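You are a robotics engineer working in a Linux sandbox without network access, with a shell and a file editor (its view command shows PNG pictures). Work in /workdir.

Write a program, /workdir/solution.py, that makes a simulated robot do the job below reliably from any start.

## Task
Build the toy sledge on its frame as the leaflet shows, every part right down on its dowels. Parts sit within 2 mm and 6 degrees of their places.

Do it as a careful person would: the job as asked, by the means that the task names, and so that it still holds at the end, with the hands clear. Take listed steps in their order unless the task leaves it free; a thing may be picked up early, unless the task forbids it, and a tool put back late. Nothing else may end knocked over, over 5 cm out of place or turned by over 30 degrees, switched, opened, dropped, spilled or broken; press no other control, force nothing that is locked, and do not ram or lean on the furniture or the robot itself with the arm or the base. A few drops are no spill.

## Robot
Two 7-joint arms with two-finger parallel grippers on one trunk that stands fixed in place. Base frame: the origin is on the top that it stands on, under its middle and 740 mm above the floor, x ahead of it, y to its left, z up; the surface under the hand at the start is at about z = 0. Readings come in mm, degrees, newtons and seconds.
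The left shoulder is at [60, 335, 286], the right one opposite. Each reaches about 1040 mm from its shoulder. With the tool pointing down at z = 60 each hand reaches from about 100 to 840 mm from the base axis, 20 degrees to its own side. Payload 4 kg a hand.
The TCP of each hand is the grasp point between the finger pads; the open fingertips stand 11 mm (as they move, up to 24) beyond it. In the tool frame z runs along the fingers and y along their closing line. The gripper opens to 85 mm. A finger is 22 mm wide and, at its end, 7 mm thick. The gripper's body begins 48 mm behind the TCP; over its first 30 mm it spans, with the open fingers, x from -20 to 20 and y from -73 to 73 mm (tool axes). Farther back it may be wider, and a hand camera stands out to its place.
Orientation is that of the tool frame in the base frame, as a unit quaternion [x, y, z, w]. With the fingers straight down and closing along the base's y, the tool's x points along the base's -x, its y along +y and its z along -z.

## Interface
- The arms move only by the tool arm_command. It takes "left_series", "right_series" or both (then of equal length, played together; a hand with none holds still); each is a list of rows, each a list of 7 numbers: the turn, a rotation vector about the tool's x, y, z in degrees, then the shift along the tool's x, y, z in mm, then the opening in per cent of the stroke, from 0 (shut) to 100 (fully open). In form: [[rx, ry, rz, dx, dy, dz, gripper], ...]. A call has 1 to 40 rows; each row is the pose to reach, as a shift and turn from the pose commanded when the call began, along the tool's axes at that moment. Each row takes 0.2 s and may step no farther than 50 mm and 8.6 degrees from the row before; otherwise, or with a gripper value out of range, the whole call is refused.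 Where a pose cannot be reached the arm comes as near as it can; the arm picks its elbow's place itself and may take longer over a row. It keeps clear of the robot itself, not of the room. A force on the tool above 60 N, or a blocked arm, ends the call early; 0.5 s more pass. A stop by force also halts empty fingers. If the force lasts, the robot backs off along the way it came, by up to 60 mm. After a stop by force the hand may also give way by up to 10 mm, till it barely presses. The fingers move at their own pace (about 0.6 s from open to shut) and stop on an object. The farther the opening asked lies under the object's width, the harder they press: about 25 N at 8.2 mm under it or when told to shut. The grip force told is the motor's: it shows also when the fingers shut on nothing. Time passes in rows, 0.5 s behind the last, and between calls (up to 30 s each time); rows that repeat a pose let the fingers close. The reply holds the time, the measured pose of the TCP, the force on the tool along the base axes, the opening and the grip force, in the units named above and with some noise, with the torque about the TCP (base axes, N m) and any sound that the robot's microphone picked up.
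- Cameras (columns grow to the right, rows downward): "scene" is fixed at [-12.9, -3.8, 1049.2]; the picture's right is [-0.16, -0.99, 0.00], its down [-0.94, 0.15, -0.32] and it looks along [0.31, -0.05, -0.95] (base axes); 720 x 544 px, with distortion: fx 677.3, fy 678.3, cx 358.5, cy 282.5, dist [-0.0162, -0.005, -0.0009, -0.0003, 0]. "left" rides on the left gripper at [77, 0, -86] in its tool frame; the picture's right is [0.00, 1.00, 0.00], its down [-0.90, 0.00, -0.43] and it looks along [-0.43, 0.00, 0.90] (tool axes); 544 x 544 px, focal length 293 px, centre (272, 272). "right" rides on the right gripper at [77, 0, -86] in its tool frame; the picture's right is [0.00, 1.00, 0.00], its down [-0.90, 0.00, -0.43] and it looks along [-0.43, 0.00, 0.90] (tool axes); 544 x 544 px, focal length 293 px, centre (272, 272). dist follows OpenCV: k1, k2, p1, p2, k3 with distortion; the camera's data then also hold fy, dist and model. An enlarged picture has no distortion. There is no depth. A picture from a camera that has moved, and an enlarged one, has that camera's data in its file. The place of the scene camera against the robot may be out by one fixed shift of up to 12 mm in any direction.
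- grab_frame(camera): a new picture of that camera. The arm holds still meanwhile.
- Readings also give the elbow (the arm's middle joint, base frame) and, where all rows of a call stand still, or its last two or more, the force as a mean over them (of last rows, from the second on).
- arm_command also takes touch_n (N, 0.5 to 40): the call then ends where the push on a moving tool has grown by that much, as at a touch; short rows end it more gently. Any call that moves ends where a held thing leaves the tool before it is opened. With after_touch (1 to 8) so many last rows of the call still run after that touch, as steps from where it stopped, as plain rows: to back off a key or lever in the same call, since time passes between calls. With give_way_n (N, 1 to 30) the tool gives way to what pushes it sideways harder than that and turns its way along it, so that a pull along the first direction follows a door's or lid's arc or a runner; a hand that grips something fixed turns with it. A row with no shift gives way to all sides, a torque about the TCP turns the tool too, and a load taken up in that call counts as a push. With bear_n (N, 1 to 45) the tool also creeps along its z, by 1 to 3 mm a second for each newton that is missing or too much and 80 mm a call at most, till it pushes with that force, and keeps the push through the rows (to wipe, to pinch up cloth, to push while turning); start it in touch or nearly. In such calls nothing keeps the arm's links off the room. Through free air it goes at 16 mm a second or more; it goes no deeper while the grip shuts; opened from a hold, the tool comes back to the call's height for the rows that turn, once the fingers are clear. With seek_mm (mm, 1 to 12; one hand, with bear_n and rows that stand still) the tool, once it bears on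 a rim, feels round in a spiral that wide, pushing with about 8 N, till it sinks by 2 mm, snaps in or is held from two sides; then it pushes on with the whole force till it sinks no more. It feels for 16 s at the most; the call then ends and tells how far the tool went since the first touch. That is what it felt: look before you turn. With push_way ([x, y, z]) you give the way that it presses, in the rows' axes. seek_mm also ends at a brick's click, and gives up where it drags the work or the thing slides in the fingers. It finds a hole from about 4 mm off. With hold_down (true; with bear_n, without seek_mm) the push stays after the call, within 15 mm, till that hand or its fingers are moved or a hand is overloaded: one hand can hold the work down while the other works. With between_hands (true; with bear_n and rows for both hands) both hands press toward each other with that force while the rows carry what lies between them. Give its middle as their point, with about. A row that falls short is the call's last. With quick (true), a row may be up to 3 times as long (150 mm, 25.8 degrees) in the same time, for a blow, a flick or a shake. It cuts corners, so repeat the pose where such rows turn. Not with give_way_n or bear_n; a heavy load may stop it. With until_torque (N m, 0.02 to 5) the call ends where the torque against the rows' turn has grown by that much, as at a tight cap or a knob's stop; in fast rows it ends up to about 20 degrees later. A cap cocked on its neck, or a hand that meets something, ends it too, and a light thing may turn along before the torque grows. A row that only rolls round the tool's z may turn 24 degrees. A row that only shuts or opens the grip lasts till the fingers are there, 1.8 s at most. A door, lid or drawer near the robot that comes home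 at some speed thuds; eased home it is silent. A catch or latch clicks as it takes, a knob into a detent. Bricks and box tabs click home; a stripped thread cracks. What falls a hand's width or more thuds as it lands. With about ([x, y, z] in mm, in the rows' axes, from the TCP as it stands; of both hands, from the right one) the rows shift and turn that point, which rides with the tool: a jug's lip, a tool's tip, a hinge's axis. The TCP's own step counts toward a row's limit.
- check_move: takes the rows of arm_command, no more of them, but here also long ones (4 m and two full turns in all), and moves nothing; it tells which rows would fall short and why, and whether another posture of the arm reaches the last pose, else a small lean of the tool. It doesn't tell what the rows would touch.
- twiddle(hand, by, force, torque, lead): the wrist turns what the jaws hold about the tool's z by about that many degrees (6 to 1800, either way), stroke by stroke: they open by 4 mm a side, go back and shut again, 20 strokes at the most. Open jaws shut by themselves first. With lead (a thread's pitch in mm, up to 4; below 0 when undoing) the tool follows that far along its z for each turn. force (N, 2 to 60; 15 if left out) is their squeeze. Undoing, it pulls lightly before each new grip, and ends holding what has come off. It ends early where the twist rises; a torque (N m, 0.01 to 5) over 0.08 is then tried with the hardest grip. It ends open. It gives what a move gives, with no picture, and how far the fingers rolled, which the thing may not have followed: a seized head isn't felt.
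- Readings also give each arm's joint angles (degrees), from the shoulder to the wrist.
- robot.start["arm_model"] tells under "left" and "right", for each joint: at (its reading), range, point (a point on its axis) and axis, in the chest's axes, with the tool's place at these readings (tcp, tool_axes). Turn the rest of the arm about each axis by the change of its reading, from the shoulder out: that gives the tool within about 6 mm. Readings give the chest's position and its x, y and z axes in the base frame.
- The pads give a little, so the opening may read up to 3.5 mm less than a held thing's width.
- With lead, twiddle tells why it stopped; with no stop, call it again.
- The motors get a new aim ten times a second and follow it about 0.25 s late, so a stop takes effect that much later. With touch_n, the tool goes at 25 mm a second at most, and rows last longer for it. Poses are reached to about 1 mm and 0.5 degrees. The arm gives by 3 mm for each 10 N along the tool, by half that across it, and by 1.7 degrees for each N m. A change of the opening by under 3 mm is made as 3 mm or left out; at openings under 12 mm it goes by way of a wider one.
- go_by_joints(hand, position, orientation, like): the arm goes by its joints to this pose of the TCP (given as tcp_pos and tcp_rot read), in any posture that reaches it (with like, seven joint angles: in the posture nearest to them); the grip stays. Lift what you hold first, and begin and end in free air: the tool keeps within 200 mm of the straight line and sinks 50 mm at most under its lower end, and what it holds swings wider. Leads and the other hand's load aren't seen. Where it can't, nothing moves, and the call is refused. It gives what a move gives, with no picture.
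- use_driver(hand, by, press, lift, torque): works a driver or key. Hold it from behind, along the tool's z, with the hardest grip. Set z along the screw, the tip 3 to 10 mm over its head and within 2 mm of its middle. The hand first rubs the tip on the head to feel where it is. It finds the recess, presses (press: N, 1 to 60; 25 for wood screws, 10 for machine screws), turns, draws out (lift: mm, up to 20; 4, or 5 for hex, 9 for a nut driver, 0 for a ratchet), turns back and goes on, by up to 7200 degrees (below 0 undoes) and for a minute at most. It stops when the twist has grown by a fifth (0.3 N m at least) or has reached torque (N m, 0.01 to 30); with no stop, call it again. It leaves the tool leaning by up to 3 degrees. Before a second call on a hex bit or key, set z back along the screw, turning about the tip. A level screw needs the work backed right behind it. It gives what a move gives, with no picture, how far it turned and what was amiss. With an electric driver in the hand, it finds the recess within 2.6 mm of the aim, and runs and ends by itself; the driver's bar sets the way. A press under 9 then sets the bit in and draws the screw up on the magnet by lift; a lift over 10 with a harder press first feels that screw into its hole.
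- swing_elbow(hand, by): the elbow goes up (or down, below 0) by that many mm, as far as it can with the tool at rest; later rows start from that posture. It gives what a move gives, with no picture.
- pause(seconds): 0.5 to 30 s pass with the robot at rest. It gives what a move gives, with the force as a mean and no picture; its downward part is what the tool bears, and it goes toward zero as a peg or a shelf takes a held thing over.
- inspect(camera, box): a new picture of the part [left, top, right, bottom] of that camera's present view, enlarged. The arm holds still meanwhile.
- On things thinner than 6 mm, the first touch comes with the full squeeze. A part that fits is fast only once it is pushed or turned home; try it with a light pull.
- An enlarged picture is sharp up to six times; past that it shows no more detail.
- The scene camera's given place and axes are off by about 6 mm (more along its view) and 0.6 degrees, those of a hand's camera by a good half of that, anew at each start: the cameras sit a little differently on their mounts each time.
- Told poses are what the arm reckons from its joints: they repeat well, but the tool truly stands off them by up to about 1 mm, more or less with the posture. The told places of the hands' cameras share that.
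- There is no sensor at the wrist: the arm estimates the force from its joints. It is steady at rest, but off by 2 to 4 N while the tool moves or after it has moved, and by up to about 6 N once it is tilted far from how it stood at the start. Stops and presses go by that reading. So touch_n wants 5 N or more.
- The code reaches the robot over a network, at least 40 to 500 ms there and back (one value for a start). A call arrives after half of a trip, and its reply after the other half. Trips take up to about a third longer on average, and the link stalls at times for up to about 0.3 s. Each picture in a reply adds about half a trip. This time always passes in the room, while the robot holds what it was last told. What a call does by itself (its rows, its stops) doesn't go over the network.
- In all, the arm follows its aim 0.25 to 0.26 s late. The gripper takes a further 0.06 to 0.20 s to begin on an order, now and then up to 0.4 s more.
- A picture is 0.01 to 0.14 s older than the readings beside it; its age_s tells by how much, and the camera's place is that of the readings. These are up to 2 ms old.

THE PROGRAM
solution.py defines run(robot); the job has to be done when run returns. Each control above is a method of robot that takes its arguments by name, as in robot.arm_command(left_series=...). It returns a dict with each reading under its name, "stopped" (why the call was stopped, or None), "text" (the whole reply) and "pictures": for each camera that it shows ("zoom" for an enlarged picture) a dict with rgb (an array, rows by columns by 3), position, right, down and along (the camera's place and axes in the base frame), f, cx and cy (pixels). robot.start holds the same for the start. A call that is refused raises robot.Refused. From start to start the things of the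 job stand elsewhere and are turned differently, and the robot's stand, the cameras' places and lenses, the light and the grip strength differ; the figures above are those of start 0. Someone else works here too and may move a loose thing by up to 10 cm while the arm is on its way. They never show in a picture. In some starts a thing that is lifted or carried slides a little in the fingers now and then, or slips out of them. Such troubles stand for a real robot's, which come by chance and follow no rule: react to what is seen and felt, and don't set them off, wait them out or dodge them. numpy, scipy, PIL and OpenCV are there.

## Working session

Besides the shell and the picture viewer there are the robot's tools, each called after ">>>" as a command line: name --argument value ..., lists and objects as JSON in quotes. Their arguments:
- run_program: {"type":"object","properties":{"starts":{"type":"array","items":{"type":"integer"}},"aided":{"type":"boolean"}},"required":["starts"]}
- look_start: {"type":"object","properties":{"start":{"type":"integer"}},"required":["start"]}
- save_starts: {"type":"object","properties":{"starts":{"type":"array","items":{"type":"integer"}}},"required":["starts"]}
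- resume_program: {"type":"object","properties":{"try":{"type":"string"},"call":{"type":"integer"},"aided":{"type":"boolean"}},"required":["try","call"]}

Start 0 reads:
t: 0.0
left_tcp_pos: [441.5, 128.8, 295.1]
left_tcp_rot: [-0.001, 1.0, 0.0, 0.0]
left_ft_force: [0.0, 0.0, 0.0]
left_moment: [0.0, 0.0, 0.0]
left_gripper_width: 85.2
left_grasp_force: 0.0
left_joint angles: [5.1, 20.8, -32.3, 86.6, 11.3, 75.8, 141.5]
left_elbow: [206.0, 323.0, 679.9]
right_tcp_pos: [481.4, -252.8, 315.6]
right_tcp_rot: [0.0, 1.0, 0.0, 0.0]
right_ft_force: [0.0, 0.0, 0.0]
right_moment: [0.0, 0.0, 0.0]
right_gripper_width: 85.2
right_grasp_force: 0.1
right_joint angles: [-32.9, 34.1, -75.0, 83.6, 32.8, 87.0, 138.9]
right_elbow: [247.9, -463.9, 638.1]
chest position: [0.0, 0.1, 285.9]
chest axes: [[1.0, 0.0004, 0.0], [-0.0004, 1.0, 0.0], [0.0, 0.0, 1.0]]
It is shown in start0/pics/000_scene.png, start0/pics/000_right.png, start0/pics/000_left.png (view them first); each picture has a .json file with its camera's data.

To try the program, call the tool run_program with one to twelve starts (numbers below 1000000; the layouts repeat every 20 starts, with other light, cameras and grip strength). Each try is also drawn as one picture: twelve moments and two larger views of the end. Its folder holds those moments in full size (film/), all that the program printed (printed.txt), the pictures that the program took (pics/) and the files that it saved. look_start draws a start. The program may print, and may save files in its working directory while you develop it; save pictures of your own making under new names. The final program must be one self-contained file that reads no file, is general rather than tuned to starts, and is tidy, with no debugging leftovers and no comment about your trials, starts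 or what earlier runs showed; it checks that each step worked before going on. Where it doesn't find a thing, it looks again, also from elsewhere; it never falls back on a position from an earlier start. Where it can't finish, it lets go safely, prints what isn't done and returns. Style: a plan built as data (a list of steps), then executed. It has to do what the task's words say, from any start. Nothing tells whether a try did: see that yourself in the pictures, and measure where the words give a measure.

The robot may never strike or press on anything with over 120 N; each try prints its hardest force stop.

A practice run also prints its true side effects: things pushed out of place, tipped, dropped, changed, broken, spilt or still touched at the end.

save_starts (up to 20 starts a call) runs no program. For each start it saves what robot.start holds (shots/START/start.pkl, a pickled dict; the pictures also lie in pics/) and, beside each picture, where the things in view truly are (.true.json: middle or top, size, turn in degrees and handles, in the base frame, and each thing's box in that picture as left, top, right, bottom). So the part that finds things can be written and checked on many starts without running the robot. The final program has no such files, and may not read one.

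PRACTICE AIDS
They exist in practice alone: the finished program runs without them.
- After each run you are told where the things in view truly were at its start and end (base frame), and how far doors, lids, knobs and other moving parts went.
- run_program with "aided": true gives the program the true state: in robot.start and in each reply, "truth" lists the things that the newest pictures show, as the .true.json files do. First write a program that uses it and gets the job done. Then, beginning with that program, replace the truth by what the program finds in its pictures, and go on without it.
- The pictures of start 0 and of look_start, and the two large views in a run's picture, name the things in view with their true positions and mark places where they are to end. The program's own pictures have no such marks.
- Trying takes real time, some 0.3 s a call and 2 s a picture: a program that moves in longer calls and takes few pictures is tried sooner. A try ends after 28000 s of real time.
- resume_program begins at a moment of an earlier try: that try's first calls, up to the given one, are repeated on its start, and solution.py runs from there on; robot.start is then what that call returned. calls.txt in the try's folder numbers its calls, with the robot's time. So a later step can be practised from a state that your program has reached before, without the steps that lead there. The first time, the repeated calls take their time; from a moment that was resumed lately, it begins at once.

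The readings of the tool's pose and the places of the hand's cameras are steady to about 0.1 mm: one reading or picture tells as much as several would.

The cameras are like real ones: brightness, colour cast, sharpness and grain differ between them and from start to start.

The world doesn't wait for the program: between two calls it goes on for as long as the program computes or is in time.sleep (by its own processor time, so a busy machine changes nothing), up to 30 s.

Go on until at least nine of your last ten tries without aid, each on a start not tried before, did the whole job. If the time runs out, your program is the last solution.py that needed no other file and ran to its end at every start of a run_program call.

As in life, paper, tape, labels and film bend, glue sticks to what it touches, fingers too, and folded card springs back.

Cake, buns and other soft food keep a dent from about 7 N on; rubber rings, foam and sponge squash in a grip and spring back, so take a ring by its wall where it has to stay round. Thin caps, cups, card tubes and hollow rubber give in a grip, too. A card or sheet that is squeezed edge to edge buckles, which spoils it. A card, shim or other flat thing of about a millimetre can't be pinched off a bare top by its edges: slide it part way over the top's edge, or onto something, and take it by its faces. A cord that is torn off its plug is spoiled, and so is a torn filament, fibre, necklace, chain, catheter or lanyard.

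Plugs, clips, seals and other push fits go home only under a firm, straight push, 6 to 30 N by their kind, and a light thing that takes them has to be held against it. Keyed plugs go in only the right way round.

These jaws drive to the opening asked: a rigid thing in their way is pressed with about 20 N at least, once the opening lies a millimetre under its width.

```bash
cd /workdir; ls -laR . | head -50; cat start0/pics/*.json; nproc; free -g; python3 -c "import cv2, scipy, numpy; print(cv2.__version__, scipy.__version__, numpy.__version__)"; pip list 2>/dev/null
```

```text
.:
total 16
drwxr-xr-x  4 agent agent 4096 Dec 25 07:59 .
drwxr-xr-x 22 root  root  4096 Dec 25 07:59 ..
drwxr-xr-x  2 agent agent 4096 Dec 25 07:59 pics
drwxr-xr-x  3 agent agent 4096 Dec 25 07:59 start0

./pics:
total 8
drwxr-xr-x 2 agent agent 4096 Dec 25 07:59 .
drwxr-xr-x 4 agent agent 4096 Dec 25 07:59 ..

./start0:
total 12
drwxr-xr-x 3 agent agent 4096 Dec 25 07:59 .
drwxr-xr-x 4 agent agent 4096 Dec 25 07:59 ..
drwxr-xr-x 2 agent agent 4096 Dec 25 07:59 pics

./start0/pics:
total 1348
drwxr-xr-x 2 agent agent   4096 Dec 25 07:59 .
drwxr-xr-x 3 agent agent   4096 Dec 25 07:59 ..
-rw-r--r-- 1 agent agent    192 Jan  1  1970 000_left.json
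-rw-r--r-- 1 agent agent 364623 Jan  1  1970 000_left.png
-rw-r--r-- 1 agent agent    192 Jan  1  1970 000_right.json
-rw-r--r-- 1 agent agent 433174 Jan  1  1970 000_right.png
-rw-r--r-- 1 agent agent    275 Jan  1  1970 000_scene.json
-rw-r--r-- 1 agent agent 555466 Jan  1  1970 000_scene.png
{"position": [364.0, 130.0, 382.0], "right": [-0.0018, 1.0, 0.0002], "down": [0.9027, 0.0015, 0.4303], "along": [0.4303, 0.0011, -0.9027], "f": 292.6, "cx": 272.0, "cy": 272.0, "age_s": 0.018}{"position": [404.8, -253.6, 400.7], "right": [-0.0007, 1.0, 0.0007], "down": [0.9024, 0.0003, 0.4308], "along": [0.4308, 0.001, -0.9024], "f": 292.6, "cx": 272.0, "cy": 272.0, "age_s": 0.047}{"position": [-12.9, -3.8, 1049.2], "right": [-0.163, -0.9866, 0.0], "down": [-0.9359, 0.1546, -0.3164], "along": [0.3122, -0.0516, -0.9486], "f": 677.3, "cx": 358.5, "cy": 282.5, "fy": 678.3, "dist": [-0.0162, -0.005, -0.0009, -0.0003, 0], "model": "radial", "age_s": 0.035}2
               total        used        free      shared  buff/cache   available
Mem:               3           0           3           0           0           3
Swap:              0           0           0
4.12.0 1.16.1 2.3.5
```

View /workdir/start0/pics/000_scene.png

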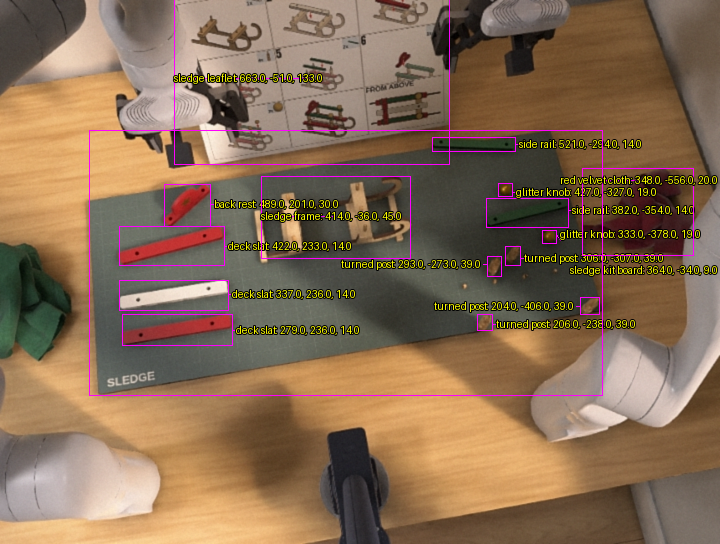

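View /workdir/start0/pics/000_right.png

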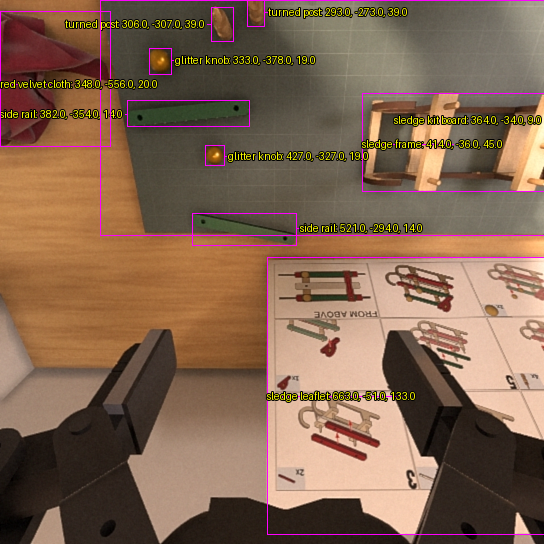

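View /workdir/start0/pics/000_left.png

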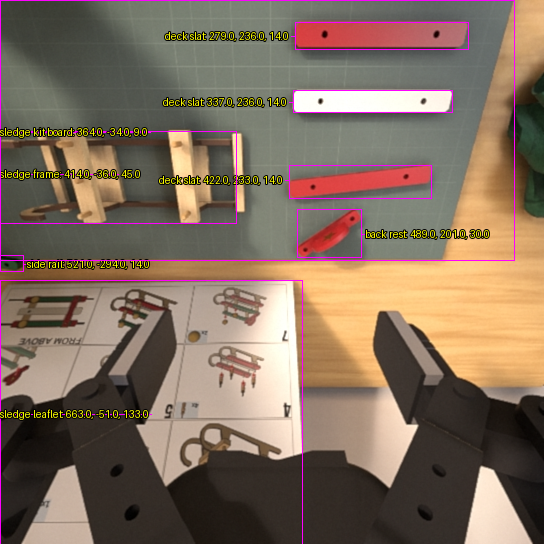

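>>> save_starts --starts '[0,1,2,3,4,5,6,7,8,9,10,11,12,13,14,15,16,17,18,19]'

```text
shots/0: start.pkl, pics/000_scene.true.json, pics/000_right.true.json, pics/000_left.true.json
shots/1: start.pkl, pics/000_scene.true.json, pics/000_right.true.json, pics/000_left.true.json
shots/2: start.pkl, pics/000_scene.true.json, pics/000_right.true.json, pics/000_left.true.json
shots/3: start.pkl, pics/000_scene.true.json, pics/000_right.true.json, pics/000_left.true.json
shots/4: start.pkl, pics/000_scene.true.json, pics/000_right.true.json, pics/000_left.true.json
shots/5: start.pkl, pics/000_scene.true.json, pics/000_right.true.json, pics/000_left.true.json
shots/6: start.pkl, pics/000_scene.true.json, pics/000_right.true.json, pics/000_left.true.json
shots/7: start.pkl, pics/000_scene.true.json, pics/000_right.true.json, pics/000_left.true.json
shots/8: start.pkl, pics/000_scene.true.json, pics/000_right.true.json, pics/000_left.true.json
shots/9: start.pkl, pics/000_scene.true.json, pics/000_right.true.json, pics/000_left.true.json
shots/10: start.pkl, pics/000_scene.true.json, pics/000_right.true.json, pics/000_left.true.json
shots/11: start.pkl, pics/000_scene.true.json, pics/000_right.true.json, pics/000_left.true.json
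shots/12: start.pkl, pics/000_scene.true.json, pics/000_right.true.json, pics/000_left.true.json
shots/13: start.pkl, pics/000_scene.true.json, pics/000_right.true.json, pics/000_left.true.json
shots/14: start.pkl, pics/000_scene.true.json, pics/000_right.true.json, pics/000_left.true.json
shots/15: start.pkl, pics/000_scene.true.json, pics/000_right.true.json, pics/000_left.true.json
shots/16: start.pkl, pics/000_scene.true.json, pics/000_right.true.json, pics/000_left.true.json
shots/17: start.pkl, pics/000_scene.true.json, pics/000_right.true.json, pics/000_left.true.json
shots/18: start.pkl, pics/000_scene.true.json, pics/000_right.true.json, pics/000_left.true.json
shots/19: start.pkl, pics/000_scene.true.json, pics/000_right.true.json, pics/000_left.true.json
```

```bash
cd /workdir; ls -R shots/0; cat shots/0/pics/000_scene.true.json; python3 -c "
import pickle
d=pickle.load(open('shots/0/start.pkl','rb'))
for k,v in d.items():
    if k=='pictures':
        for c,p in v.items(): print(c,{a:(b if a!='rgb' else b.shape) for a,b in p.items()})
    else: print(k,v)
"
```

```text
shots/0:
pics
start.pkl

shots/0/pics:
000_left.json
000_left.png
000_left.true.json
000_right.json
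000_right.png
000_right.true.json
000_scene.json
000_scene.png
000_scene.true.json
{"time_s": 0.0, "things": [{"name": "deck slat", "centre": [337.0, 236.0, 14.0], "size": [170.0, 20.0, 9.0], "yaw": -90.0, "tilt": 0, "foot_top_z": [9.0, 18.0], "box": [119, 280, 228, 310]}, {"name": "deck slat", "centre": [279.0, 236.0, 14.0], "size": [170.0, 20.0, 9.0], "yaw": -90.0, "tilt": 0, "foot_top_z": [9.0, 18.0], "box": [122, 314, 232, 345]}, {"name": "deck slat", "centre": [422.0, 233.0, 14.0], "size": [170.0, 20.0, 9.0], "yaw": -84.0, "tilt": 0, "foot_top_z": [9.0, 18.0], "box": [119, 226, 224, 265]}, {"name": "turned post", "centre": [206.0, -238.0, 39.0], "size": [15.0, 15.0, 60.0], "yaw": -18.0, "tilt": 0, "foot_top_z": [9.0, 69.0], "box": [477, 314, 492, 330]}, {"name": "turned post", "centre": [306.0, -307.0, 39.0], "size": [15.0, 15.0, 60.0], "yaw": 6.0, "tilt": 0, "foot_top_z": [9.0, 69.0], "box": [505, 246, 520, 265]}, {"name": "turned post", "centre": [204.0, -406.0, 39.0], "size": [15.0, 15.0, 60.0], "yaw": 139.0, "tilt": 0, "foot_top_z": [9.0, 69.0], "box": [580, 297, 599, 314]}, {"name": "turned post", "centre": [293.0, -273.0, 39.0], "size": [15.0, 15.0, 60.0], "yaw": 59.0, "tilt": 0, "foot_top_z": [9.0, 69.0], "box": [487, 256, 501, 276]}, {"name": "side rail", "centre": [521.0, -294.0, 14.0], "size": [140.0, 15.0, 9.0], "yaw": 78.0, "tilt": 0, "foot_top_z": [9.0, 18.0], "box": [432, 137, 515, 151]}, {"name": "side rail", "centre": [382.0, -354.0, 14.0], "size": [140.0, 15.0, 9.0], "yaw": 95.0, "tilt": 0, "foot_top_z": [9.0, 18.0], "box": [486, 198, 568, 227]}, {"name": "back rest", "centre": [489.0, 201.0, 30.0], "size": [92.0, 15.0, 41.0], "yaw": -54.0, "tilt": 0, "foot_top_z": [9.0, 50.0], "box": [164, 184, 210, 226]}, {"name": "glitter knob", "centre": [333.0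, -378.0, 19.0], "size": [22.0, 22.0, 19.0], "yaw": 146.0, "tilt": 0, "foot_top_z": [9.0, 28.0], "box": [542, 230, 556, 243]}, {"name": "glitter knob", "centre": [427.0, -327.0, 19.0], "size": [22.0, 22.0, 19.0], "yaw": -172.0, "tilt": 0, "foot_top_z": [9.0, 28.0], "box": [498, 183, 512, 196]}, {"name": "sledge frame", "centre": [414.0, -36.0, 45.0], "size": [234.0, 96.0, 71.0], "yaw": -90.0, "tilt": 0, "foot_top_z": [9.0, 80.0], "box": [261, 176, 410, 258]}, {"name": "sledge kit board", "centre": [364.0, -34.0, 9.0], "size": [800.0, 330.0, 17.0], "yaw": -90.0, "tilt": 0, "foot_top_z": [0.0, 17.0], "box": [89, 130, 602, 395]}, {"name": "sledge leaflet", "centre": [663.0, -51.0, 133.0], "size": [420.0, 193.0, 265.0], "yaw": -89.0, "tilt": 0, "foot_top_z": [0.0, 265.0], "box": [174, -2, 449, 164]}, {"name": "red velvet cloth", "centre": [348.0, -556.0, 20.0], "corners": [[269.0, -607.0, 0.0], [416.0, -607.0, 2.0], [410.0, -548.0, 3.0], [330.0, -446.0, 15.0]], "top_z": 64.0, "own_corners": [[416.0, -607.0, 2.0], [376.0, -515.0, 0.0], [349.0, -445.0, 0.0], [281.0, -546.0, 2.0]], "lies_open": 0.17, "box": [582, 168, 693, 255]}]}stopped None
text t: 0.0
left_tcp_pos: [441.5, 128.8, 295.1]
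left_tcp_rot: [-0.001, 1.0, 0.0, 0.0]
left_ft_force: [0.0, 0.0, 0.0]
left_moment: [0.0, 0.0, 0.0]
left_gripper_width: 85.2
left_grasp_force: 0.0
left_joint angles: [5.1, 20.8, -32.3, 86.6, 11.3, 75.8, 141.5]
left_elbow: [206.0, 323.0, 679.9]
right_tcp_pos: [481.4, -252.8, 315.6]
right_tcp_rot: [0.0, 1.0, 0.0, 0.0]
right_ft_force: [0.0, 0.0, 0.0]
right_moment: [0.0, 0.0, 0.0]
right_gripper_width: 85.2
right_grasp_force: 0.1
right_joint angles: [-32.9, 34.1, -75.0, 83.6, 32.8, 87.0, 138.9]
right_elbow: [247.9, -463.9, 638.1]
chest position: [0.0, 0.1, 285.9]
chest axes: [[1.0, 0.0004, 0.0], [-0.0004, 1.0, 0.0], [0.0, 0.0, 1.0]]
t 0.0
left_tcp_pos [441.5, 128.8, 295.1]
left_tcp_rot [-0.001, 1.0, 0.0, 0.0]
left_ft_force [0.0, 0.0, 0.0]
left_moment [0.0, 0.0, 0.0]
left_gripper_width 85.2
left_grasp_force 0.0
left_joint angles [5.1, 20.8, -32.3, 86.6, 11.3, 75.8, 141.5]
left_elbow [206.0, 323.0, 679.9]
right_tcp_pos [481.4, -252.8, 315.6]
right_tcp_rot [0.0, 1.0, 0.0, 0.0]
right_ft_force [0.0, 0.0, 0.0]
right_moment [0.0, 0.0, 0.0]
right_gripper_width 85.2
right_grasp_force 0.1
right_joint angles [-32.9, 34.1, -75.0, 83.6, 32.8, 87.0, 138.9]
right_elbow [247.9, -463.9, 638.1]
chest position [0.0, 0.1, 285.9]
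chest axes [[1.0, 0.0004, 0.0], [-0.0004, 1.0, 0.0], [0.0, 0.0, 1.0]]
scene {'position': array([ -12.9,   -3.8, 1049.2]), 'right': array([-0.163 , -0.9866,  0.    ]), 'down': array([-0.9359,  0.1546, -0.3164]), 'along': array([ 0.3122, -0.0516, -0.9486]), 'f': 677.3, 'cx': 358.5, 'cy': 282.5, 'fy': 678.3, 'dist': array([-0.0162, -0.005 , -0.0009, -0.0003,  0.    ]), 'model': 'radial', 'age_s': 0.035, 'rgb': (544, 720, 3)}
right {'position': array([ 404.8, -253.6,  400.7]), 'right': array([-7.e-04,  1.e+00,  7.e-04]), 'down': array([9.024e-01, 3.000e-04, 4.308e-01]), 'along': array([ 0.4308,  0.001 , -0.9024]), 'f': 292.6, 'cx': 272.0, 'cy': 272.0, 'age_s': 0.047, 'rgb': (544, 544, 3)}
left {'position': array([364., 130., 382.]), 'right': array([-1.8e-03,  1.0e+00,  2.0e-04]), 'down': array([0.9027, 0.0015, 0.4303]), 'along': array([ 0.4303,  0.0011, -0.9027]), 'f': 292.6, 'cx': 272.0, 'cy': 272.0, 'age_s': 0.018, 'rgb': (544, 544, 3)}
arm_model {'left': {'at': [5.09, 20.85, -32.26, 86.57, 11.31, 75.84, 141.54], 'range': [[-175.0, 175.0], [-126.0, 126.0], [-175.0, 175.0], [2.0, 145.0], [-175.0, 175.0], [-117.0, 117.0], [-175.0, 175.0]], 'point': [[60.0, 330.0, -128.3], [60.5, 335.4, 0.0], [135.6, 335.1, 196.6], [206.5, 323.3, 394.5], [361.2, 192.7, 344.7], [441.6, 128.7, 318.8], [441.5, 128.6, 151.4]], 'axis': [[0.0, 0.0, -1.0], [0.0887, 0.9961, 0.0], [0.3545, -0.0316, 0.9345], [0.5719, 0.798, -0.19], [0.7597, -0.6026, -0.2445], [0.6215, 0.7834, 0.0001], [0.0002, 0.0, -1.0]], 'slides': [False, False, False, False, False, False, False], 'tcp': [441.5, 128.6, 9.3], 'tool_axes': [[-1.0, -0.0006, -0.0002], [-0.0006, 1.0, 0.0], [0.0002, 0.0, -1.0]]}, 'right': {'at': [-32.93, 34.05, -74.99, 83.62, 32.77, 86.97, 138.93], 'range': [[-175.0, 175.0], [-126.0, 126.0], [-175.0, 175.0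], [2.0, 145.0], [-175.0, 175.0], [-117.0, 117.0], [-175.0, 175.0]], 'point': [[60.0, -330.0, -128.3], [57.1, -334.5, 0.0], [152.5, -403.9, 174.3], [248.0, -463.8, 352.1], [401.6, -322.9, 344.7], [481.2, -253.3, 339.2], [481.2, -253.0, 171.7]], 'axis': [[0.0, 0.0, 1.0], [0.5436, 0.8393, 0.0], [-0.47, 0.3044, -0.8285], [-0.5309, 0.6525, 0.5408], [-0.7531, -0.6559, 0.0521], [-0.6568, 0.7541, 0.0003], [-0.0004, -0.0007, 1.0]], 'slides': [False, False, False, False, False, False, False], 'tcp': [481.2, -252.9, 29.7], 'tool_axes': [[-1.0, 0.0003, -0.0004], [0.0003, 1.0, 0.0007], [0.0004, 0.0007, -1.0]]}}
```

```bash
cd /workdir; mkdir -p tmp; python3 -c "
import cv2, numpy as np
for g in range(4):
    ims=[cv2.imread(f'shots/{i}/pics/000_scene.png') for i in range(g*5,g*5+5)]
    ims.append(np.zeros_like(ims[0]))
    for i,im in enumerate(ims): cv2.putText(im,str(g*5+i),(10,30),0,1,(255,255,0),2)
    cv2.imwrite(f'tmp/m{g}.png',np.vstack([np.hstack(ims[:2]),np.hstack(ims[2:4]),np.hstack(ims[4:])]))
"
```

```text
(no output)
```

View /workdir/tmp/m0.png

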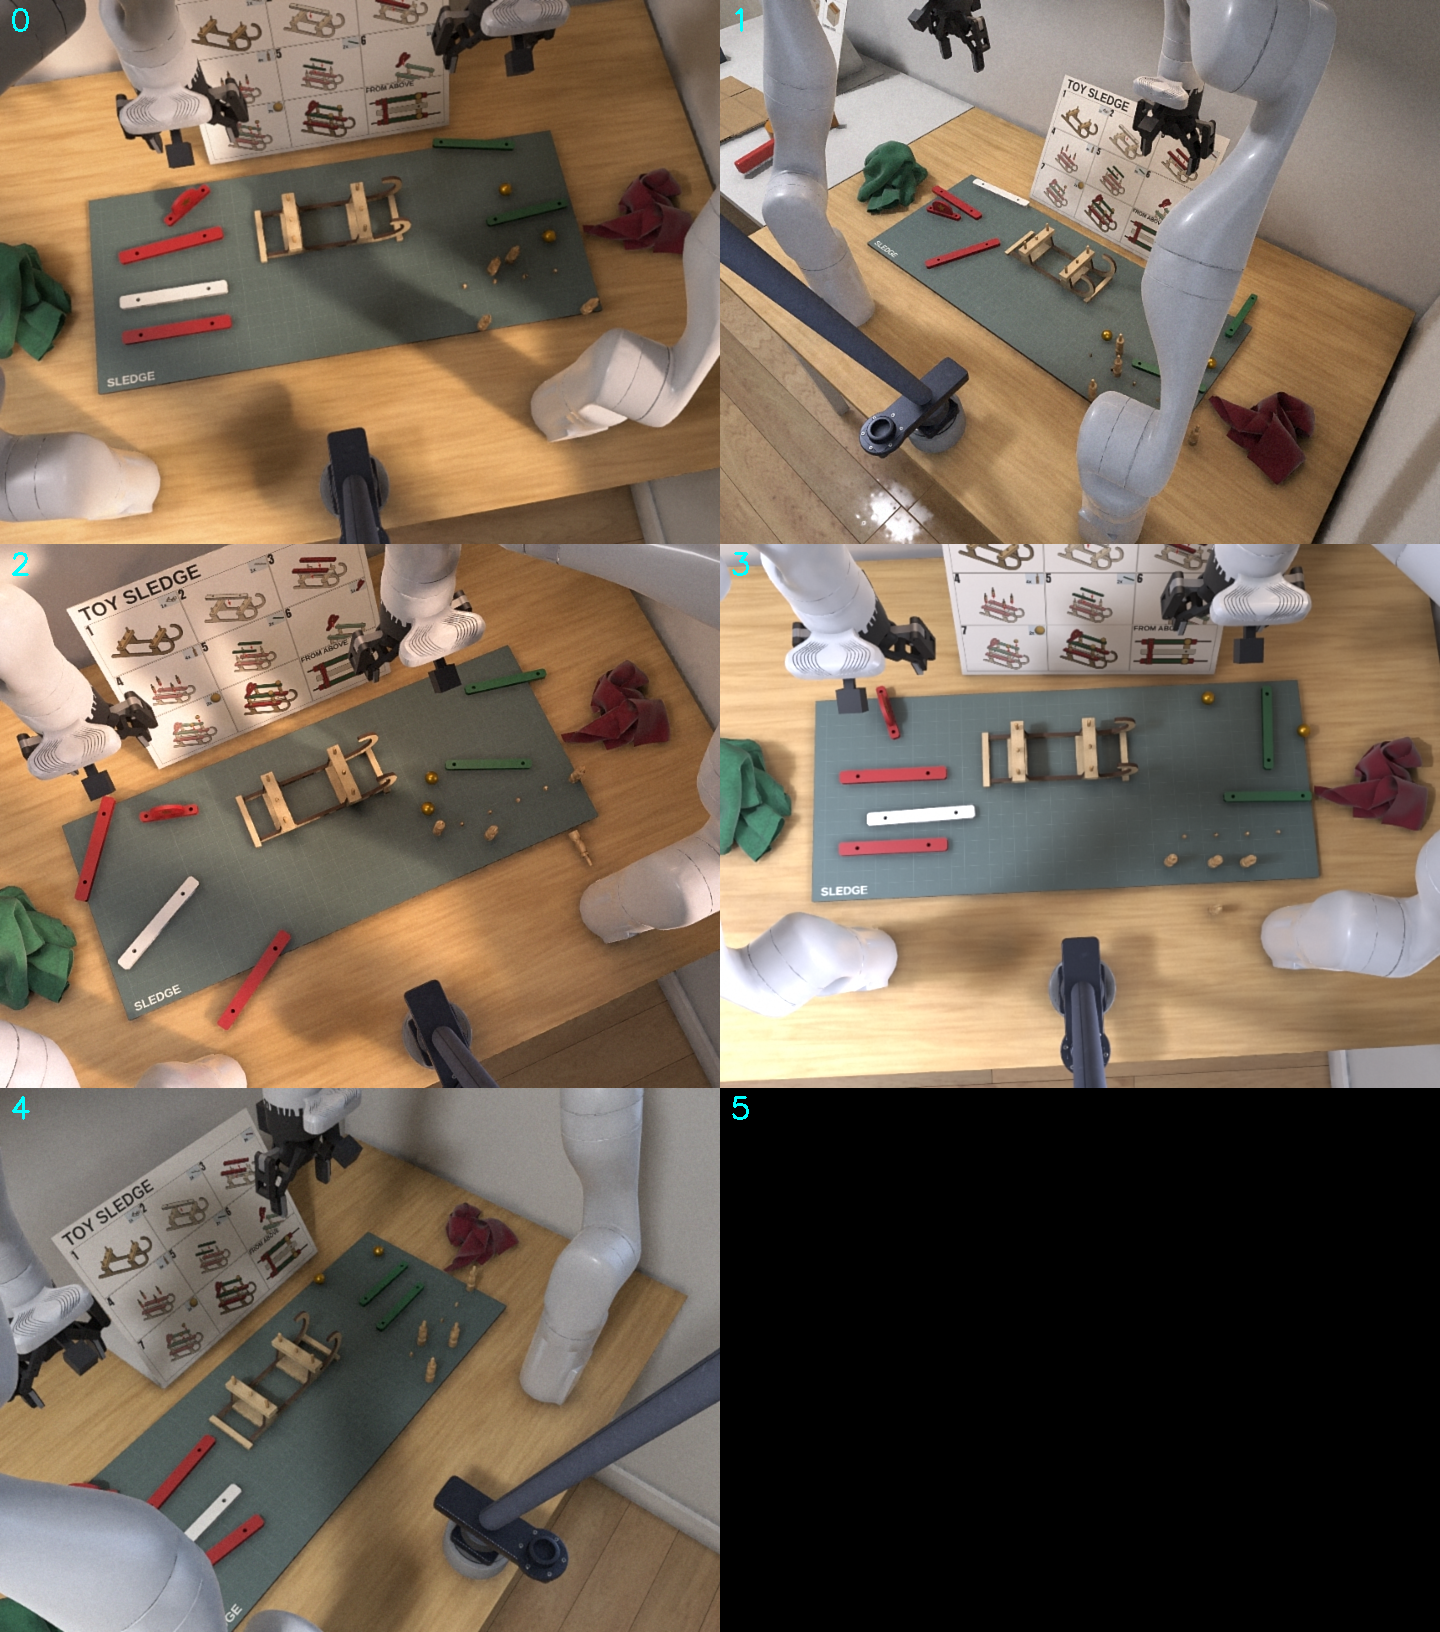

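View /workdir/tmp/m1.png

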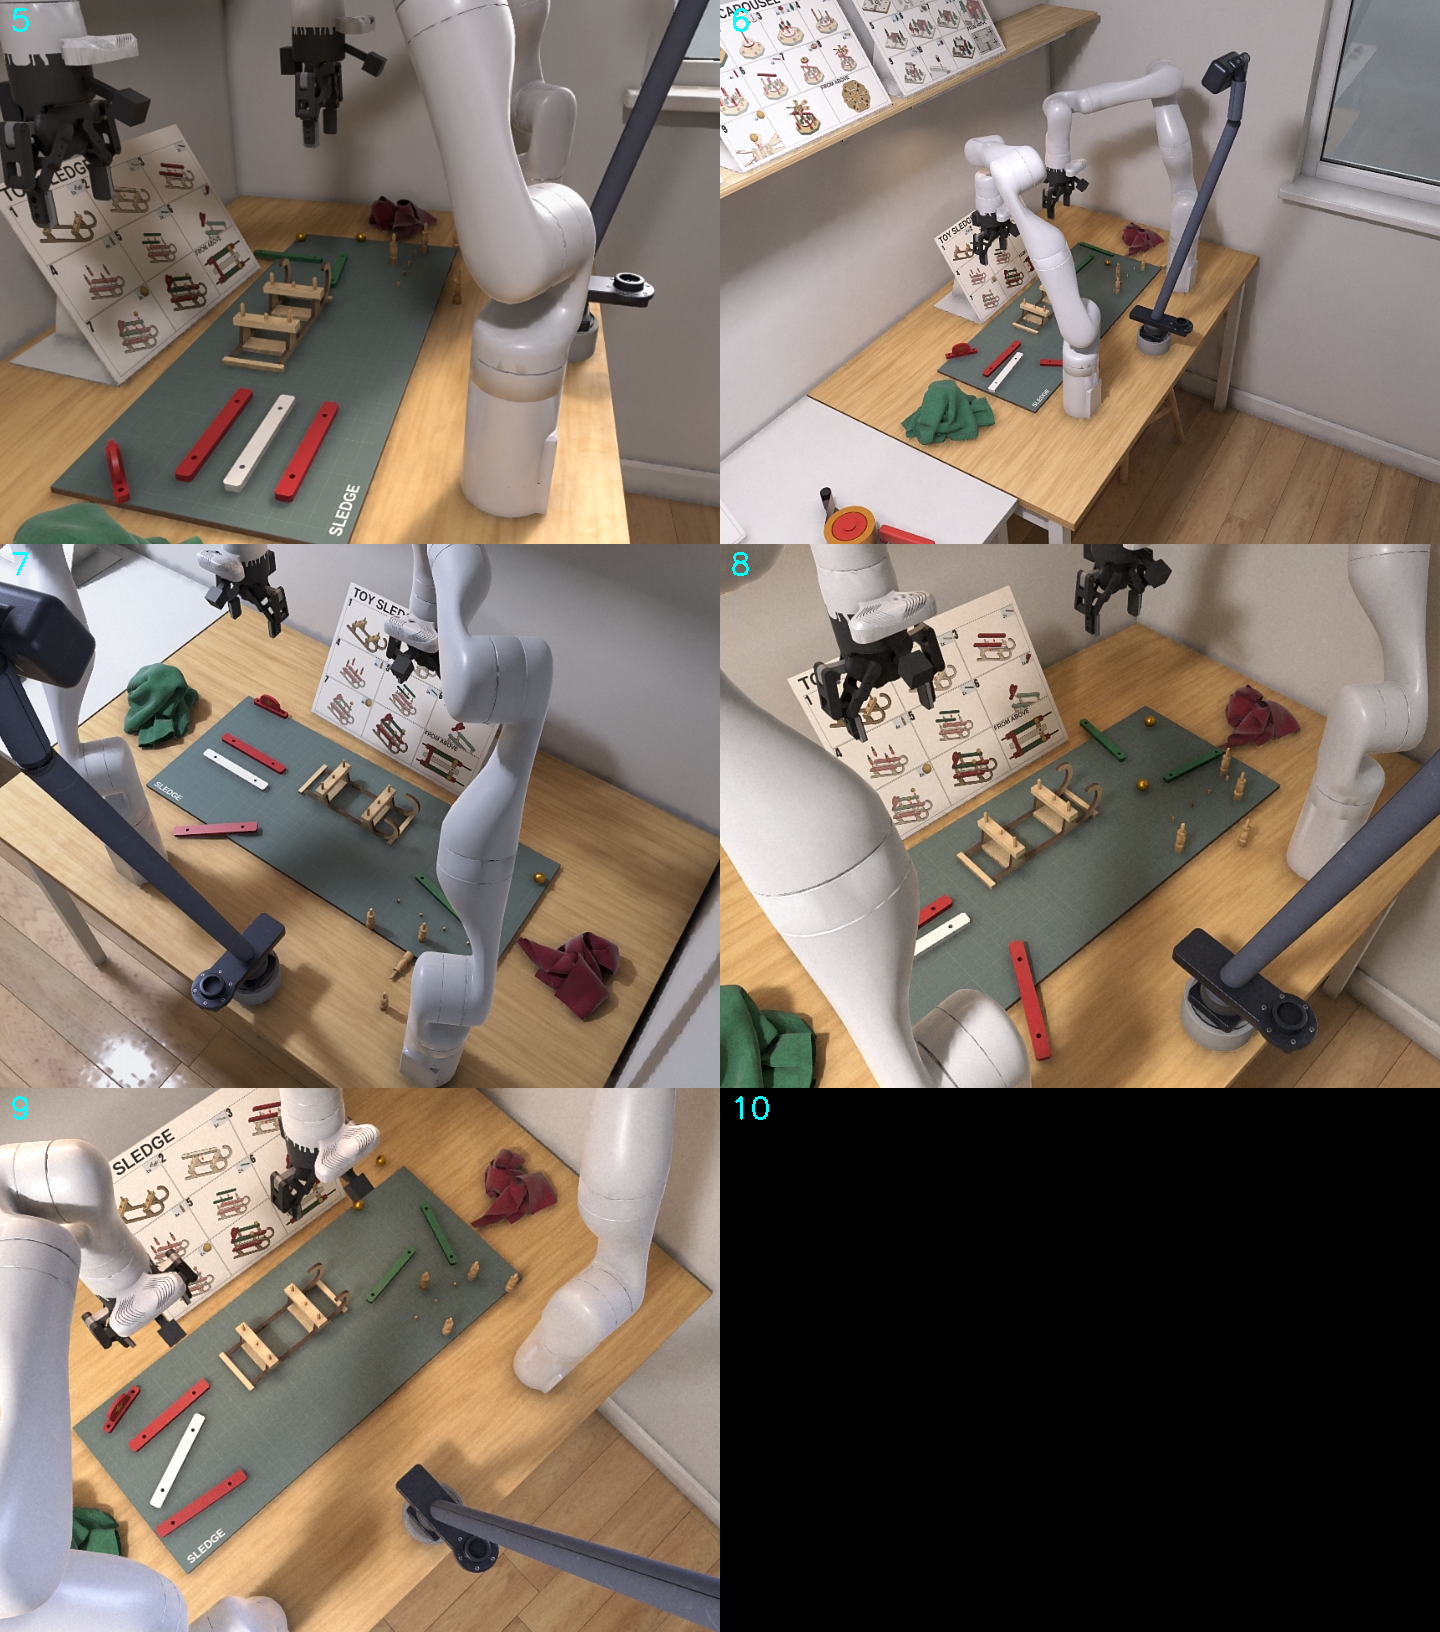

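```bash
cd /workdir; python3 -c "
import json
for i in range(20):
    d=json.load(open(f'shots/{i}/pics/000_scene.true.json'))
    print('---',i)
    s=''
    for t in d['things']:
        c=t.get('centre') or t.get('top')
        s+= f\"{t['name'].split()[-1]}{[int(x) for x in c]}\"+(f\"y{int(t['yaw'])}\" if 'yaw' in t and t['name'].split()[-1] not in ('post','knob') else '')+(f\"s{[int(x) for x in t['size']]}\" if i<0 and 'size' in t else '')+' '
    print(s.replace(', ',','))
import collections
S=collections.defaultdict(set)
for i in range(20):
    d=json.load(open(f'shots/{i}/pics/000_scene.true.json'))
    for t in d['things']:
        if 'size' in t: S[t['name']].add((tuple(t['size']),tuple(t.get('foot_top_z',[])),t.get('tilt')))
for k,v in S.items(): print(k,v)
"
```

```text
--- 0
slat[337,236,14]y-90 slat[279,236,14]y-90 slat[422,233,14]y-84 post[206,-238,39] post[306,-307,39] post[204,-406,39] post[293,-273,39] rail[521,-294,14]y78 rail[382,-354,14]y95 rest[489,201,30]y-54 knob[333,-378,19] knob[427,-327,19] frame[414,-36,45]y-90 board[364,-34,9]y-90 leaflet[663,-51,133]y-89 cloth[348,-556,20] 
--- 1
slat[515,346,14]y-85 slat[311,263,14]y154 slat[422,406,14]y88 post[313,-162,39] post[206,-180,39] post[273,-186,39] post[249,-361,30] rail[326,-263,14]y104 rail[539,-304,12]y3 rest[375,400,30]y-75 knob[327,-123,19] knob[396,-311,19] leaflet[652,78,133]y-90 frame[414,64,45]y-90 board[364,66,9]y-90 t-shirt[383,603,32] 
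--- 2
slat[319,322,14]y-62 slat[181,219,11]y-57 slat[470,376,14]y146 post[280,-134,39] post[240,-206,39] post[162,-333,7] post[271,-374,39] rail[467,-347,14]y80 rail[347,-256,14]y-112 rest[477,249,30]y76 knob[362,-161,19] knob[318,-134,19] frame[414,14,45]y-90 leaflet[656,32,133]y-89 board[364,16,9]y-90 t-shirt[383,553,32] 
--- 3
slat[277,242,14]y92 slat[229,286,14]y-90 slat[345,286,14]y-90 post[185,-147,39] post[107,-211,30] post[180,-216,39] post[178,-267,39] rail[282,-312,14]y88 rail[397,-323,14]y-4 rest[451,295,30]y-164 knob[388,-381,19] knob[450,-229,19] leaflet[602,-40,133]y-92 frame[364,14,45]y-90 board[314,16,9]y-90 t-shirt[333,553,32] 
--- 4
slat[337,236,14]y-90 slat[290,250,14]y-100 slat[423,198,14]y-84 post[220,-202,39] post[277,-427,39] post[276,-259,39] post[230,-291,39] rail[354,-304,14]y-90 rail[413,-332,14]y88 rest[509,301,30]y-143 knob[516,-261,19] knob[472,-392,19] frame[414,-36,45]y-90 leaflet[669,-116,133]y-89 board[364,-34,9]y-90 t-shirt[383,503,32] 
--- 5
slat[337,336,14]y-90 slat[279,336,14]y-90 slat[395,336,14]y-90 post[168,-104,30] post[305,-222,39] post[258,-295,39] post[201,-341,30] rail[508,-194,14]y-2 rail[395,-157,14]y98 rest[468,431,30]y-49 knob[395,-318,19] knob[515,-290,19] frame[414,64,45]y-90 board[364,66,9]y-90 leaflet[656,54,133]y-94 t-shirt[383,603,32] 
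--- 6
slat[302,328,14]y-85 slat[165,209,14]y-153 slat[345,286,14]y-90 post[211,-175,39] post[144,-414,7] post[249,-250,39] post[199,-340,39] rail[388,-256,14]y-91 rail[395,-369,14]y175 rest[460,327,30]y-132 knob[467,-276,19] knob[316,-304,19] frame[364,14,45]y-90 leaflet[594,-35,133]y-90 board[314,16,9]y-90 
--- 7
slat[337,336,14]y-90 slat[196,265,13]y126 slat[395,336,14]y-90 post[203,-110,39] post[90,-217,30] post[234,-202,39] post[168,-199,7] rail[326,-188,14]y76 rail[438,-195,14]y131 rest[523,393,30]y93 knob[471,-315,19] knob[527,-189,19] frame[414,64,45]y-90 leaflet[664,106,133]y-92 board[364,66,9]y-90 t-shirt[383,603,32] 
--- 8
slat[355,236,14]y-94 slat[188,169,12]y152 slat[395,236,14]y-90 post[224,-182,39] post[288,-381,39] post[164,-273,30] post[232,-349,39] rail[338,-357,14]y81 rail[507,-286,14]y-10 rest[495,240,30]y-176 knob[479,-391,19] knob[363,-244,19] frame[414,-36,45]y-90 leaflet[654,-37,133]y-89 board[364,-34,9]y-90 cloth[348,-556,20] 
--- 9
slat[357,261,14]y-65 slat[272,276,14]y84 slat[430,224,14]y-88 post[311,-278,39] post[265,-360,39] post[201,-396,39] post[219,-248,39] rail[369,-249,14]y100 rail[371,-376,14]y161 rest[495,281,30]y108 knob[518,-301,19] knob[567,-407,10] frame[414,-36,45]y-90 leaflet[659,-95,133]y-92 board[364,-34,9]y-90 
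--- 10
slat[337,336,14]y-90 slat[279,336,14]y-90 slat[470,400,14]y171 post[276,-82,39] post[168,-194,7] post[236,-268,39] post[296,-325,39] rail[354,-204,14]y-90 rail[409,-204,14]y-90 rest[542,333,28]y-29 knob[494,-162,19] knob[525,-286,19] frame[414,64,45]y-90 leaflet[669,58,133]y-90 board[364,66,9]y-90 
--- 11
slat[293,347,14]y97 slat[229,286,14]y-90 slat[345,286,14]y-90 post[224,-174,39] post[186,-217,39] post[127,-239,30] post[171,-393,30] rail[306,-279,14]y-90 rail[443,-289,14]y-178 rest[470,347,30]y103 knob[442,-376,19] knob[318,-157,19] leaflet[611,60,133]y-89 frame[364,14,45]y-90 board[314,16,9]y-90 
--- 12
slat[337,236,14]y-90 slat[273,256,14]y83 slat[395,236,14]y-90 post[208,-192,39] post[294,-369,39] post[201,-245,39] post[241,-310,39] rail[318,-340,14]y179 rail[344,-255,14]y-30 rest[483,188,30]y-79 knob[335,-399,19] knob[526,-276,19] frame[414,-36,45]y-90 board[364,-34,9]y-90 leaflet[661,77,133]y-91 
--- 13
slat[287,286,14]y-90 slat[229,286,14]y-90 slat[345,286,14]y-90 post[182,-147,39] post[254,-308,39] post[210,-227,39] post[212,-273,39] rail[304,-254,14]y-90 rail[359,-254,14]y-90 rest[457,241,30]y-134 knob[474,-270,19] knob[347,-375,19] leaflet[613,-1,133]y-91 frame[364,14,45]y-90 board[314,16,9]y-90 
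--- 14
slat[291,213,14]y83 slat[193,105,14]y109 slat[345,186,14]y-90 post[158,-283,39] post[28,-404,30] post[184,-447,39] post[238,-322,39] rail[280,-375,14]y-93 rail[373,-324,14]y93 rest[450,269,30]y119 knob[455,-378,19] knob[436,-461,19] frame[364,-86,45]y-90 leaflet[613,-88,133]y-91 board[314,-84,9]y-90 
--- 15
slat[287,286,14]y-90 slat[218,204,14]y-93 slat[362,318,14]y-84 post[218,-137,39] post[178,-216,39] post[169,-268,39] post[114,-196,30] rail[320,-152,14]y177 rail[361,-266,14]y-102 rest[460,365,30]y-169 knob[274,-277,19] knob[465,-252,19] frame[364,14,45]y-90 leaflet[607,-51,133]y-88 board[314,16,9]y-90 t-shirt[333,553,32] 
--- 16
slat[287,286,14]y-90 slat[145,214,12]y-83 slat[345,286,14]y-90 post[131,-177,30] post[53,-239,30] post[92,-216,30] rail[277,-308,14]y-139 rail[374,-246,14]y75 rest[413,345,30]y-67 knob[280,-124,19] knob[454,-339,19] frame[364,14,45]y-90 board[314,16,9]y-90 leaflet[612,50,133]y-90 t-shirt[333,553,32] 
--- 17
slat[337,236,14]y-90 slat[272,204,14]y85 slat[526,285,14]y115 post[273,-206,39] post[131,-368,30] post[227,-316,39] post[234,-365,39] rail[354,-304,14]y-90 rail[409,-304,14]y-90 rest[434,264,30]y-95 knob[498,-295,19] knob[527,-394,19] frame[414,-36,45]y-90 leaflet[660,-49,133]y-91 board[364,-34,9]y-90 
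--- 18
slat[337,236,14]y-90 slat[274,274,14]y89 slat[395,236,14]y-90 post[281,-183,39] post[241,-291,39] post[242,-343,39] post[155,-259,30] rail[504,-376,14]y-171 rail[353,-359,14]y117 rest[466,258,30]y-130 knob[521,-306,19] knob[335,-168,19] frame[414,-36,45]y-90 board[364,-34,9]y-90 leaflet[657,-19,133]y-92 t-shirt[383,503,32] 
--- 19
slat[337,436,14]y-90 slat[285,471,14]y77 slat[385,511,14]y-81 post[283,7,39] post[218,-204,39] post[228,-109,39] post[138,-252,30] rail[324,-43,14]y96 rail[492,-201,14]y15 rest[463,501,30]y124 knob[525,-82,19] knob[528,-130,19] frame[414,164,45]y-90 leaflet[644,161,133]y-90 board[364,166,9]y-90 t-shirt[383,703,32] 
deck slat {((170.0, 20.0, 9.0), (9.0, 18.0), 0), ((170.0, 20.0, 9.0), (0.0, 23.0), 7), ((170.0, 20.0, 9.0), (0.0, 25.0), 22), ((170.0, 20.0, 9.0), (0.0, 25.0), 6), ((170.0, 20.0, 9.0), (0.0, 27.0), 9)}
turned post {((15.0, 15.0, 60.0), (-2.0, 16.0), 91), ((15.0, 15.0, 60.0), (9.0, 69.0), 0), ((15.0, 15.0, 60.0), (0.0, 60.0), 0), ((15.0, 15.0, 60.0), (-4.0, 18.0), 91)}
side rail {((140.0, 15.0, 9.0), (0.0, 25.0), 6), ((140.0, 15.0, 9.0), (9.0, 18.0), 0)}
back rest {((92.0, 15.0, 41.0), (0.0, 55.0), 10), ((92.0, 15.0, 41.0), (9.0, 50.0), 0)}
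glitter knob {((22.0, 22.0, 19.0), (9.0, 29.0), 0), ((22.0, 22.0, 19.0), (-6.0, 25.0), 147), ((22.0, 22.0, 19.0), (9.0, 28.0), 0)}
sledge frame {((234.0, 96.0, 71.0), (9.0, 80.0), 0)}
sledge kit board {((800.0, 330.0, 17.0), (0.0, 17.0), 0)}
sledge leaflet {((420.0, 193.0, 265.0), (0.0, 265.0), 0)}
```

```bash
cd /workdir; cat > solution.py <<'EOF'
import numpy as np, cv2, pickle
from scipy.spatial.transform import Rotation as Rot

def R_of(q): return Rot.from_quat(q).as_matrix()
def down(yaw=0.0, pitch=0.0):
    R0=np.diag([-1.,1.,-1.])
    return Rot.from_euler('z',yaw,degrees=True).as_matrix()@R0@Rot.from_euler('y',pitch,degrees=True).as_matrix()

def run(robot):
    st={'r':robot.start}
    def move(hand,p,R,g=100):
        r=st['r']; p0=np.array(r[hand+'_tcp_pos']); R0=R_of(r[hand+'_tcp_rot'])
        d=R0.T@(np.array(p)-p0); rv=Rot.from_matrix(R0.T@R).as_rotvec(degrees=True)
        n=int(max(np.linalg.norm(d)/35,np.linalg.norm(rv)/8,1))+1
        rows=[list(rv*k/n)+list(d*k/n)+[g] for k in range(1,n+1)]
        rows=[[float(x) for x in r_] for r_ in rows]
        st['r']=robot.arm_command(**{hand+'_series':rows})
        print(st['r']['text']); print(st['r'].keys(), st['r'].get('pictures',{}).keys())
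    def look(hand,target,dist,R,g=100):
        cam=np.array(target)-R@np.array([-0.43,0,0.903])*dist
        move(hand,cam-R@np.array([77,0,-86.]),R,g)
    move('right',[400,-330,300],down())
    move('left',[400,130,330],down())
    move('left',[450,-40,300],down(0,-25))
    r=robot.grab_frame(camera='left'); print(r['text'])
    for box in ([100,100,444,444],):
        r=robot.inspect(camera='left',box=box); print(r['text']); print({k:v for k,v in r['pictures']['zoom'].items() if k!='rgb'}, r['pictures']['zoom']['rgb'].shape)
    for box in ([170,0,450,170],):
        r=robot.inspect(camera='scene',box=box); print(r['text']); print({k:v for k,v in r['pictures']['zoom'].items() if k!='rgb'}, r['pictures']['zoom']['rgb'].shape)
    look('left',[414,-36,50],260,down())
    r=robot.grab_frame(camera='left')
    r=robot.inspect(camera='left',box=[122,122,422,422])
EOF
```

```text
(no output)
```

>>> run_program --starts '[0]' --aided true

```text
start 0: the program ran to its end; ended at 7 s after 9 calls; force stops 0; side effects: none; picture: runs/002_start0/film.png
truly, at the start (base frame, mm): deck slat middle [337.0, 236.0, 14.0], turned -90.0 degrees; deck slat middle [279.0, 236.0, 14.0], turned -90.0 degrees; deck slat middle [422.0, 233.0, 14.0], turned -84.0 degrees; turned post middle [206.0, -238.0, 39.0], turned -18.0 degrees; turned post middle [306.0, -307.0, 39.0], turned 6.0 degrees; turned post middle [204.0, -406.0, 39.0], turned 139.0 degrees; turned post middle [293.0, -273.0, 39.0], turned 59.0 degrees; side rail middle [521.0, -294.0, 14.0], turned 78.0 degrees; side rail middle [382.0, -354.0, 14.0], turned 95.0 degrees; back rest middle [489.0, 201.0, 30.0], turned -54.0 degrees; glitter knob middle [333.0, -378.0, 19.0], turned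 146.0 degrees; glitter knob middle [427.0, -327.0, 19.0], turned -172.0 degrees; sledge frame middle [414.0, -36.0, 45.0], turned -90.0 degrees; sledge kit board middle [364.0, -34.0, 9.0], turned -90.0 degrees; sledge leaflet middle [663.0, -51.0, 133.0], turned -89.0 degrees; red velvet cloth middle [348.0, -556.0, 20.0], its own corners [[416.0, -607.0, 2.0], [376.0, -515.0, 0.0], [349.0, -445.0, 0.0], [281.0, -546.0, 2.0]], 17% lying open
truly, at the end (base frame, mm): deck slat middle [337.0, 236.0, 14.0], turned -90.0 degrees; deck slat middle [279.0, 236.0, 14.0], turned -90.0 degrees; deck slat middle [422.0, 233.0, 14.0], turned -84.0 degrees; turned post middle [206.0, -238.0, 39.0], turned -18.0 degrees; turned post middle [306.0, -307.0, 39.0], turned 6.0 degrees; turned post middle [204.0, -406.0, 39.0], turned 139.0 degrees; turned post middle [293.0, -273.0, 39.0], turned 59.0 degrees; side rail middle [521.0, -294.0, 14.0], turned 78.0 degrees; side rail middle [382.0, -354.0, 14.0], turned 95.0 degrees; back rest middle [489.0, 201.0, 30.0], turned -54.0 degrees; glitter knob middle [333.0, -378.0, 19.0], turned 146.0 degrees; glitter knob middle [427.0, -327.0, 19.0], turned -172.0 degrees; sledge frame middle [414.0, -36.0, 45.0], turned -90.0 degrees; sledge kit board middle [364.0, -34.0, 9.0], turned -90.0 degrees; sledge leaflet middle [663.0, -51.0, 133.0], turned -89.0 degrees; red velvet cloth middle [348.0, -556.0, 20.0], its own corners [[416.0, -607.0, 2.0], [376.0, -515.0, 0.0], [349.0, -445.0, 0.0], [281.0, -546.0, 2.0]], 17% lying open
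ht_joint angles: [-61.2, 27.6, -88.3, 100.6, 28.0, 79.8, 147.7]
right_elbow: [141.0, -501.0, 662.0]
left joints allow a turn about the tool's z of: [80.0, -360.0]
chest position: [0.0, 0.1, 285.9]
chest axes: [[1.0, 0.0, 0.0], [0.0, 1.0, 0.0], [0.0, 0.0, 1.0]]
dict_keys(['stopped', 'text', 't', 'left_tcp_pos', 'left_tcp_rot', 'left_ft_force', 'left_moment', 'left_gripper_width', 'left_grasp_force', 'left_joint angles', 'left_elbow', 'right_tcp_pos', 'right_tcp_rot', 'right_ft_force', 'right_moment', 'right_gripper_width', 'right_grasp_force', 'right_joint angles', 'right_elbow', "left joints allow a turn about the tool's z of", 'chest position', 'chest axes', 'truth', 'pictures']) dict_keys([])
taken
1.58 times; it has an f, cx and cy of its own
{'position': array([343.1, -39.3, 346.3]), 'right': array([2.0e-04, 1.0e+00, 1.4e-03]), 'down': array([ 0.6399, -0.0012,  0.7684]), 'along': array([ 7.684e-01,  7.000e-04, -6.399e-01]), 'f': 462.7, 'cx': 272.0, 'cy': 272.0, 'age_s': 0.033} (544, 544, 3)
2.56 times; it has an f, cx and cy of its own
{'position': array([ -12.9,   -3.8, 1049.2]), 'right': array([-0.163 , -0.9866,  0.    ]), 'down': array([-0.9359,  0.1546, -0.3164]), 'along': array([ 0.3122, -0.0516, -0.9486]), 'f': 1736.0, 'cx': 484.6, 'cy': 729.8, 'age_s': 0.049} (546, 720, 3)
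t: 6.3
left_tcp_pos: [379.6, -35.4, 199.1]
left_tcp_rot: [-0.001, 1.0, -0.002, 0.001]
left_ft_force: [2.0, -1.0, 0.5]
left_moment: [0.02, 0.44, -0.08]
left_gripper_width: 85.2
left_grasp_force: 0.1
left_joint angles: [26.4, 34.1, -36.3, 87.3, 21.4, 65.4, 113.1]
left_elbow: [272.0, 232.1, 635.9]
right_tcp_pos: [399.8, -330.2, 299.7]
right_tcp_rot: [0.0, 1.0, 0.0, 0.0]
right_ft_force: [0.7, -2.4, -0.9]
right_moment: [0.34, -0.14, -0.16]
right_gripper_width: 85.2
right_grasp_force: 0.1
right_joint angles: [-61.2, 27.5, -88.4, 100.6, 28.0, 79.8, 147.7]
right_elbow: [141.0, -501.0, 662.0]
left joints allow a turn about the tool's z of: [90.0, -360.0]
chest position: [0.0, 0.1, 285.9]
chest axes: [[1.0, 0.0, 0.0], [0.0, 1.0, 0.0], [0.0, 0.0, 1.0]]
dict_keys(['stopped', 'text', 't', 'left_tcp_pos', 'left_tcp_rot', 'left_ft_force', 'left_moment', 'left_gripper_width', 'left_grasp_force', 'left_joint angles', 'left_elbow', 'right_tcp_pos', 'right_tcp_rot', 'right_ft_force', 'right_moment', 'right_gripper_width', 'right_grasp_force', 'right_joint angles', 'right_elbow', "left joints allow a turn about the tool's z of", 'chest position', 'chest axes', 'truth', 'pictures']) dict_keys([])
```

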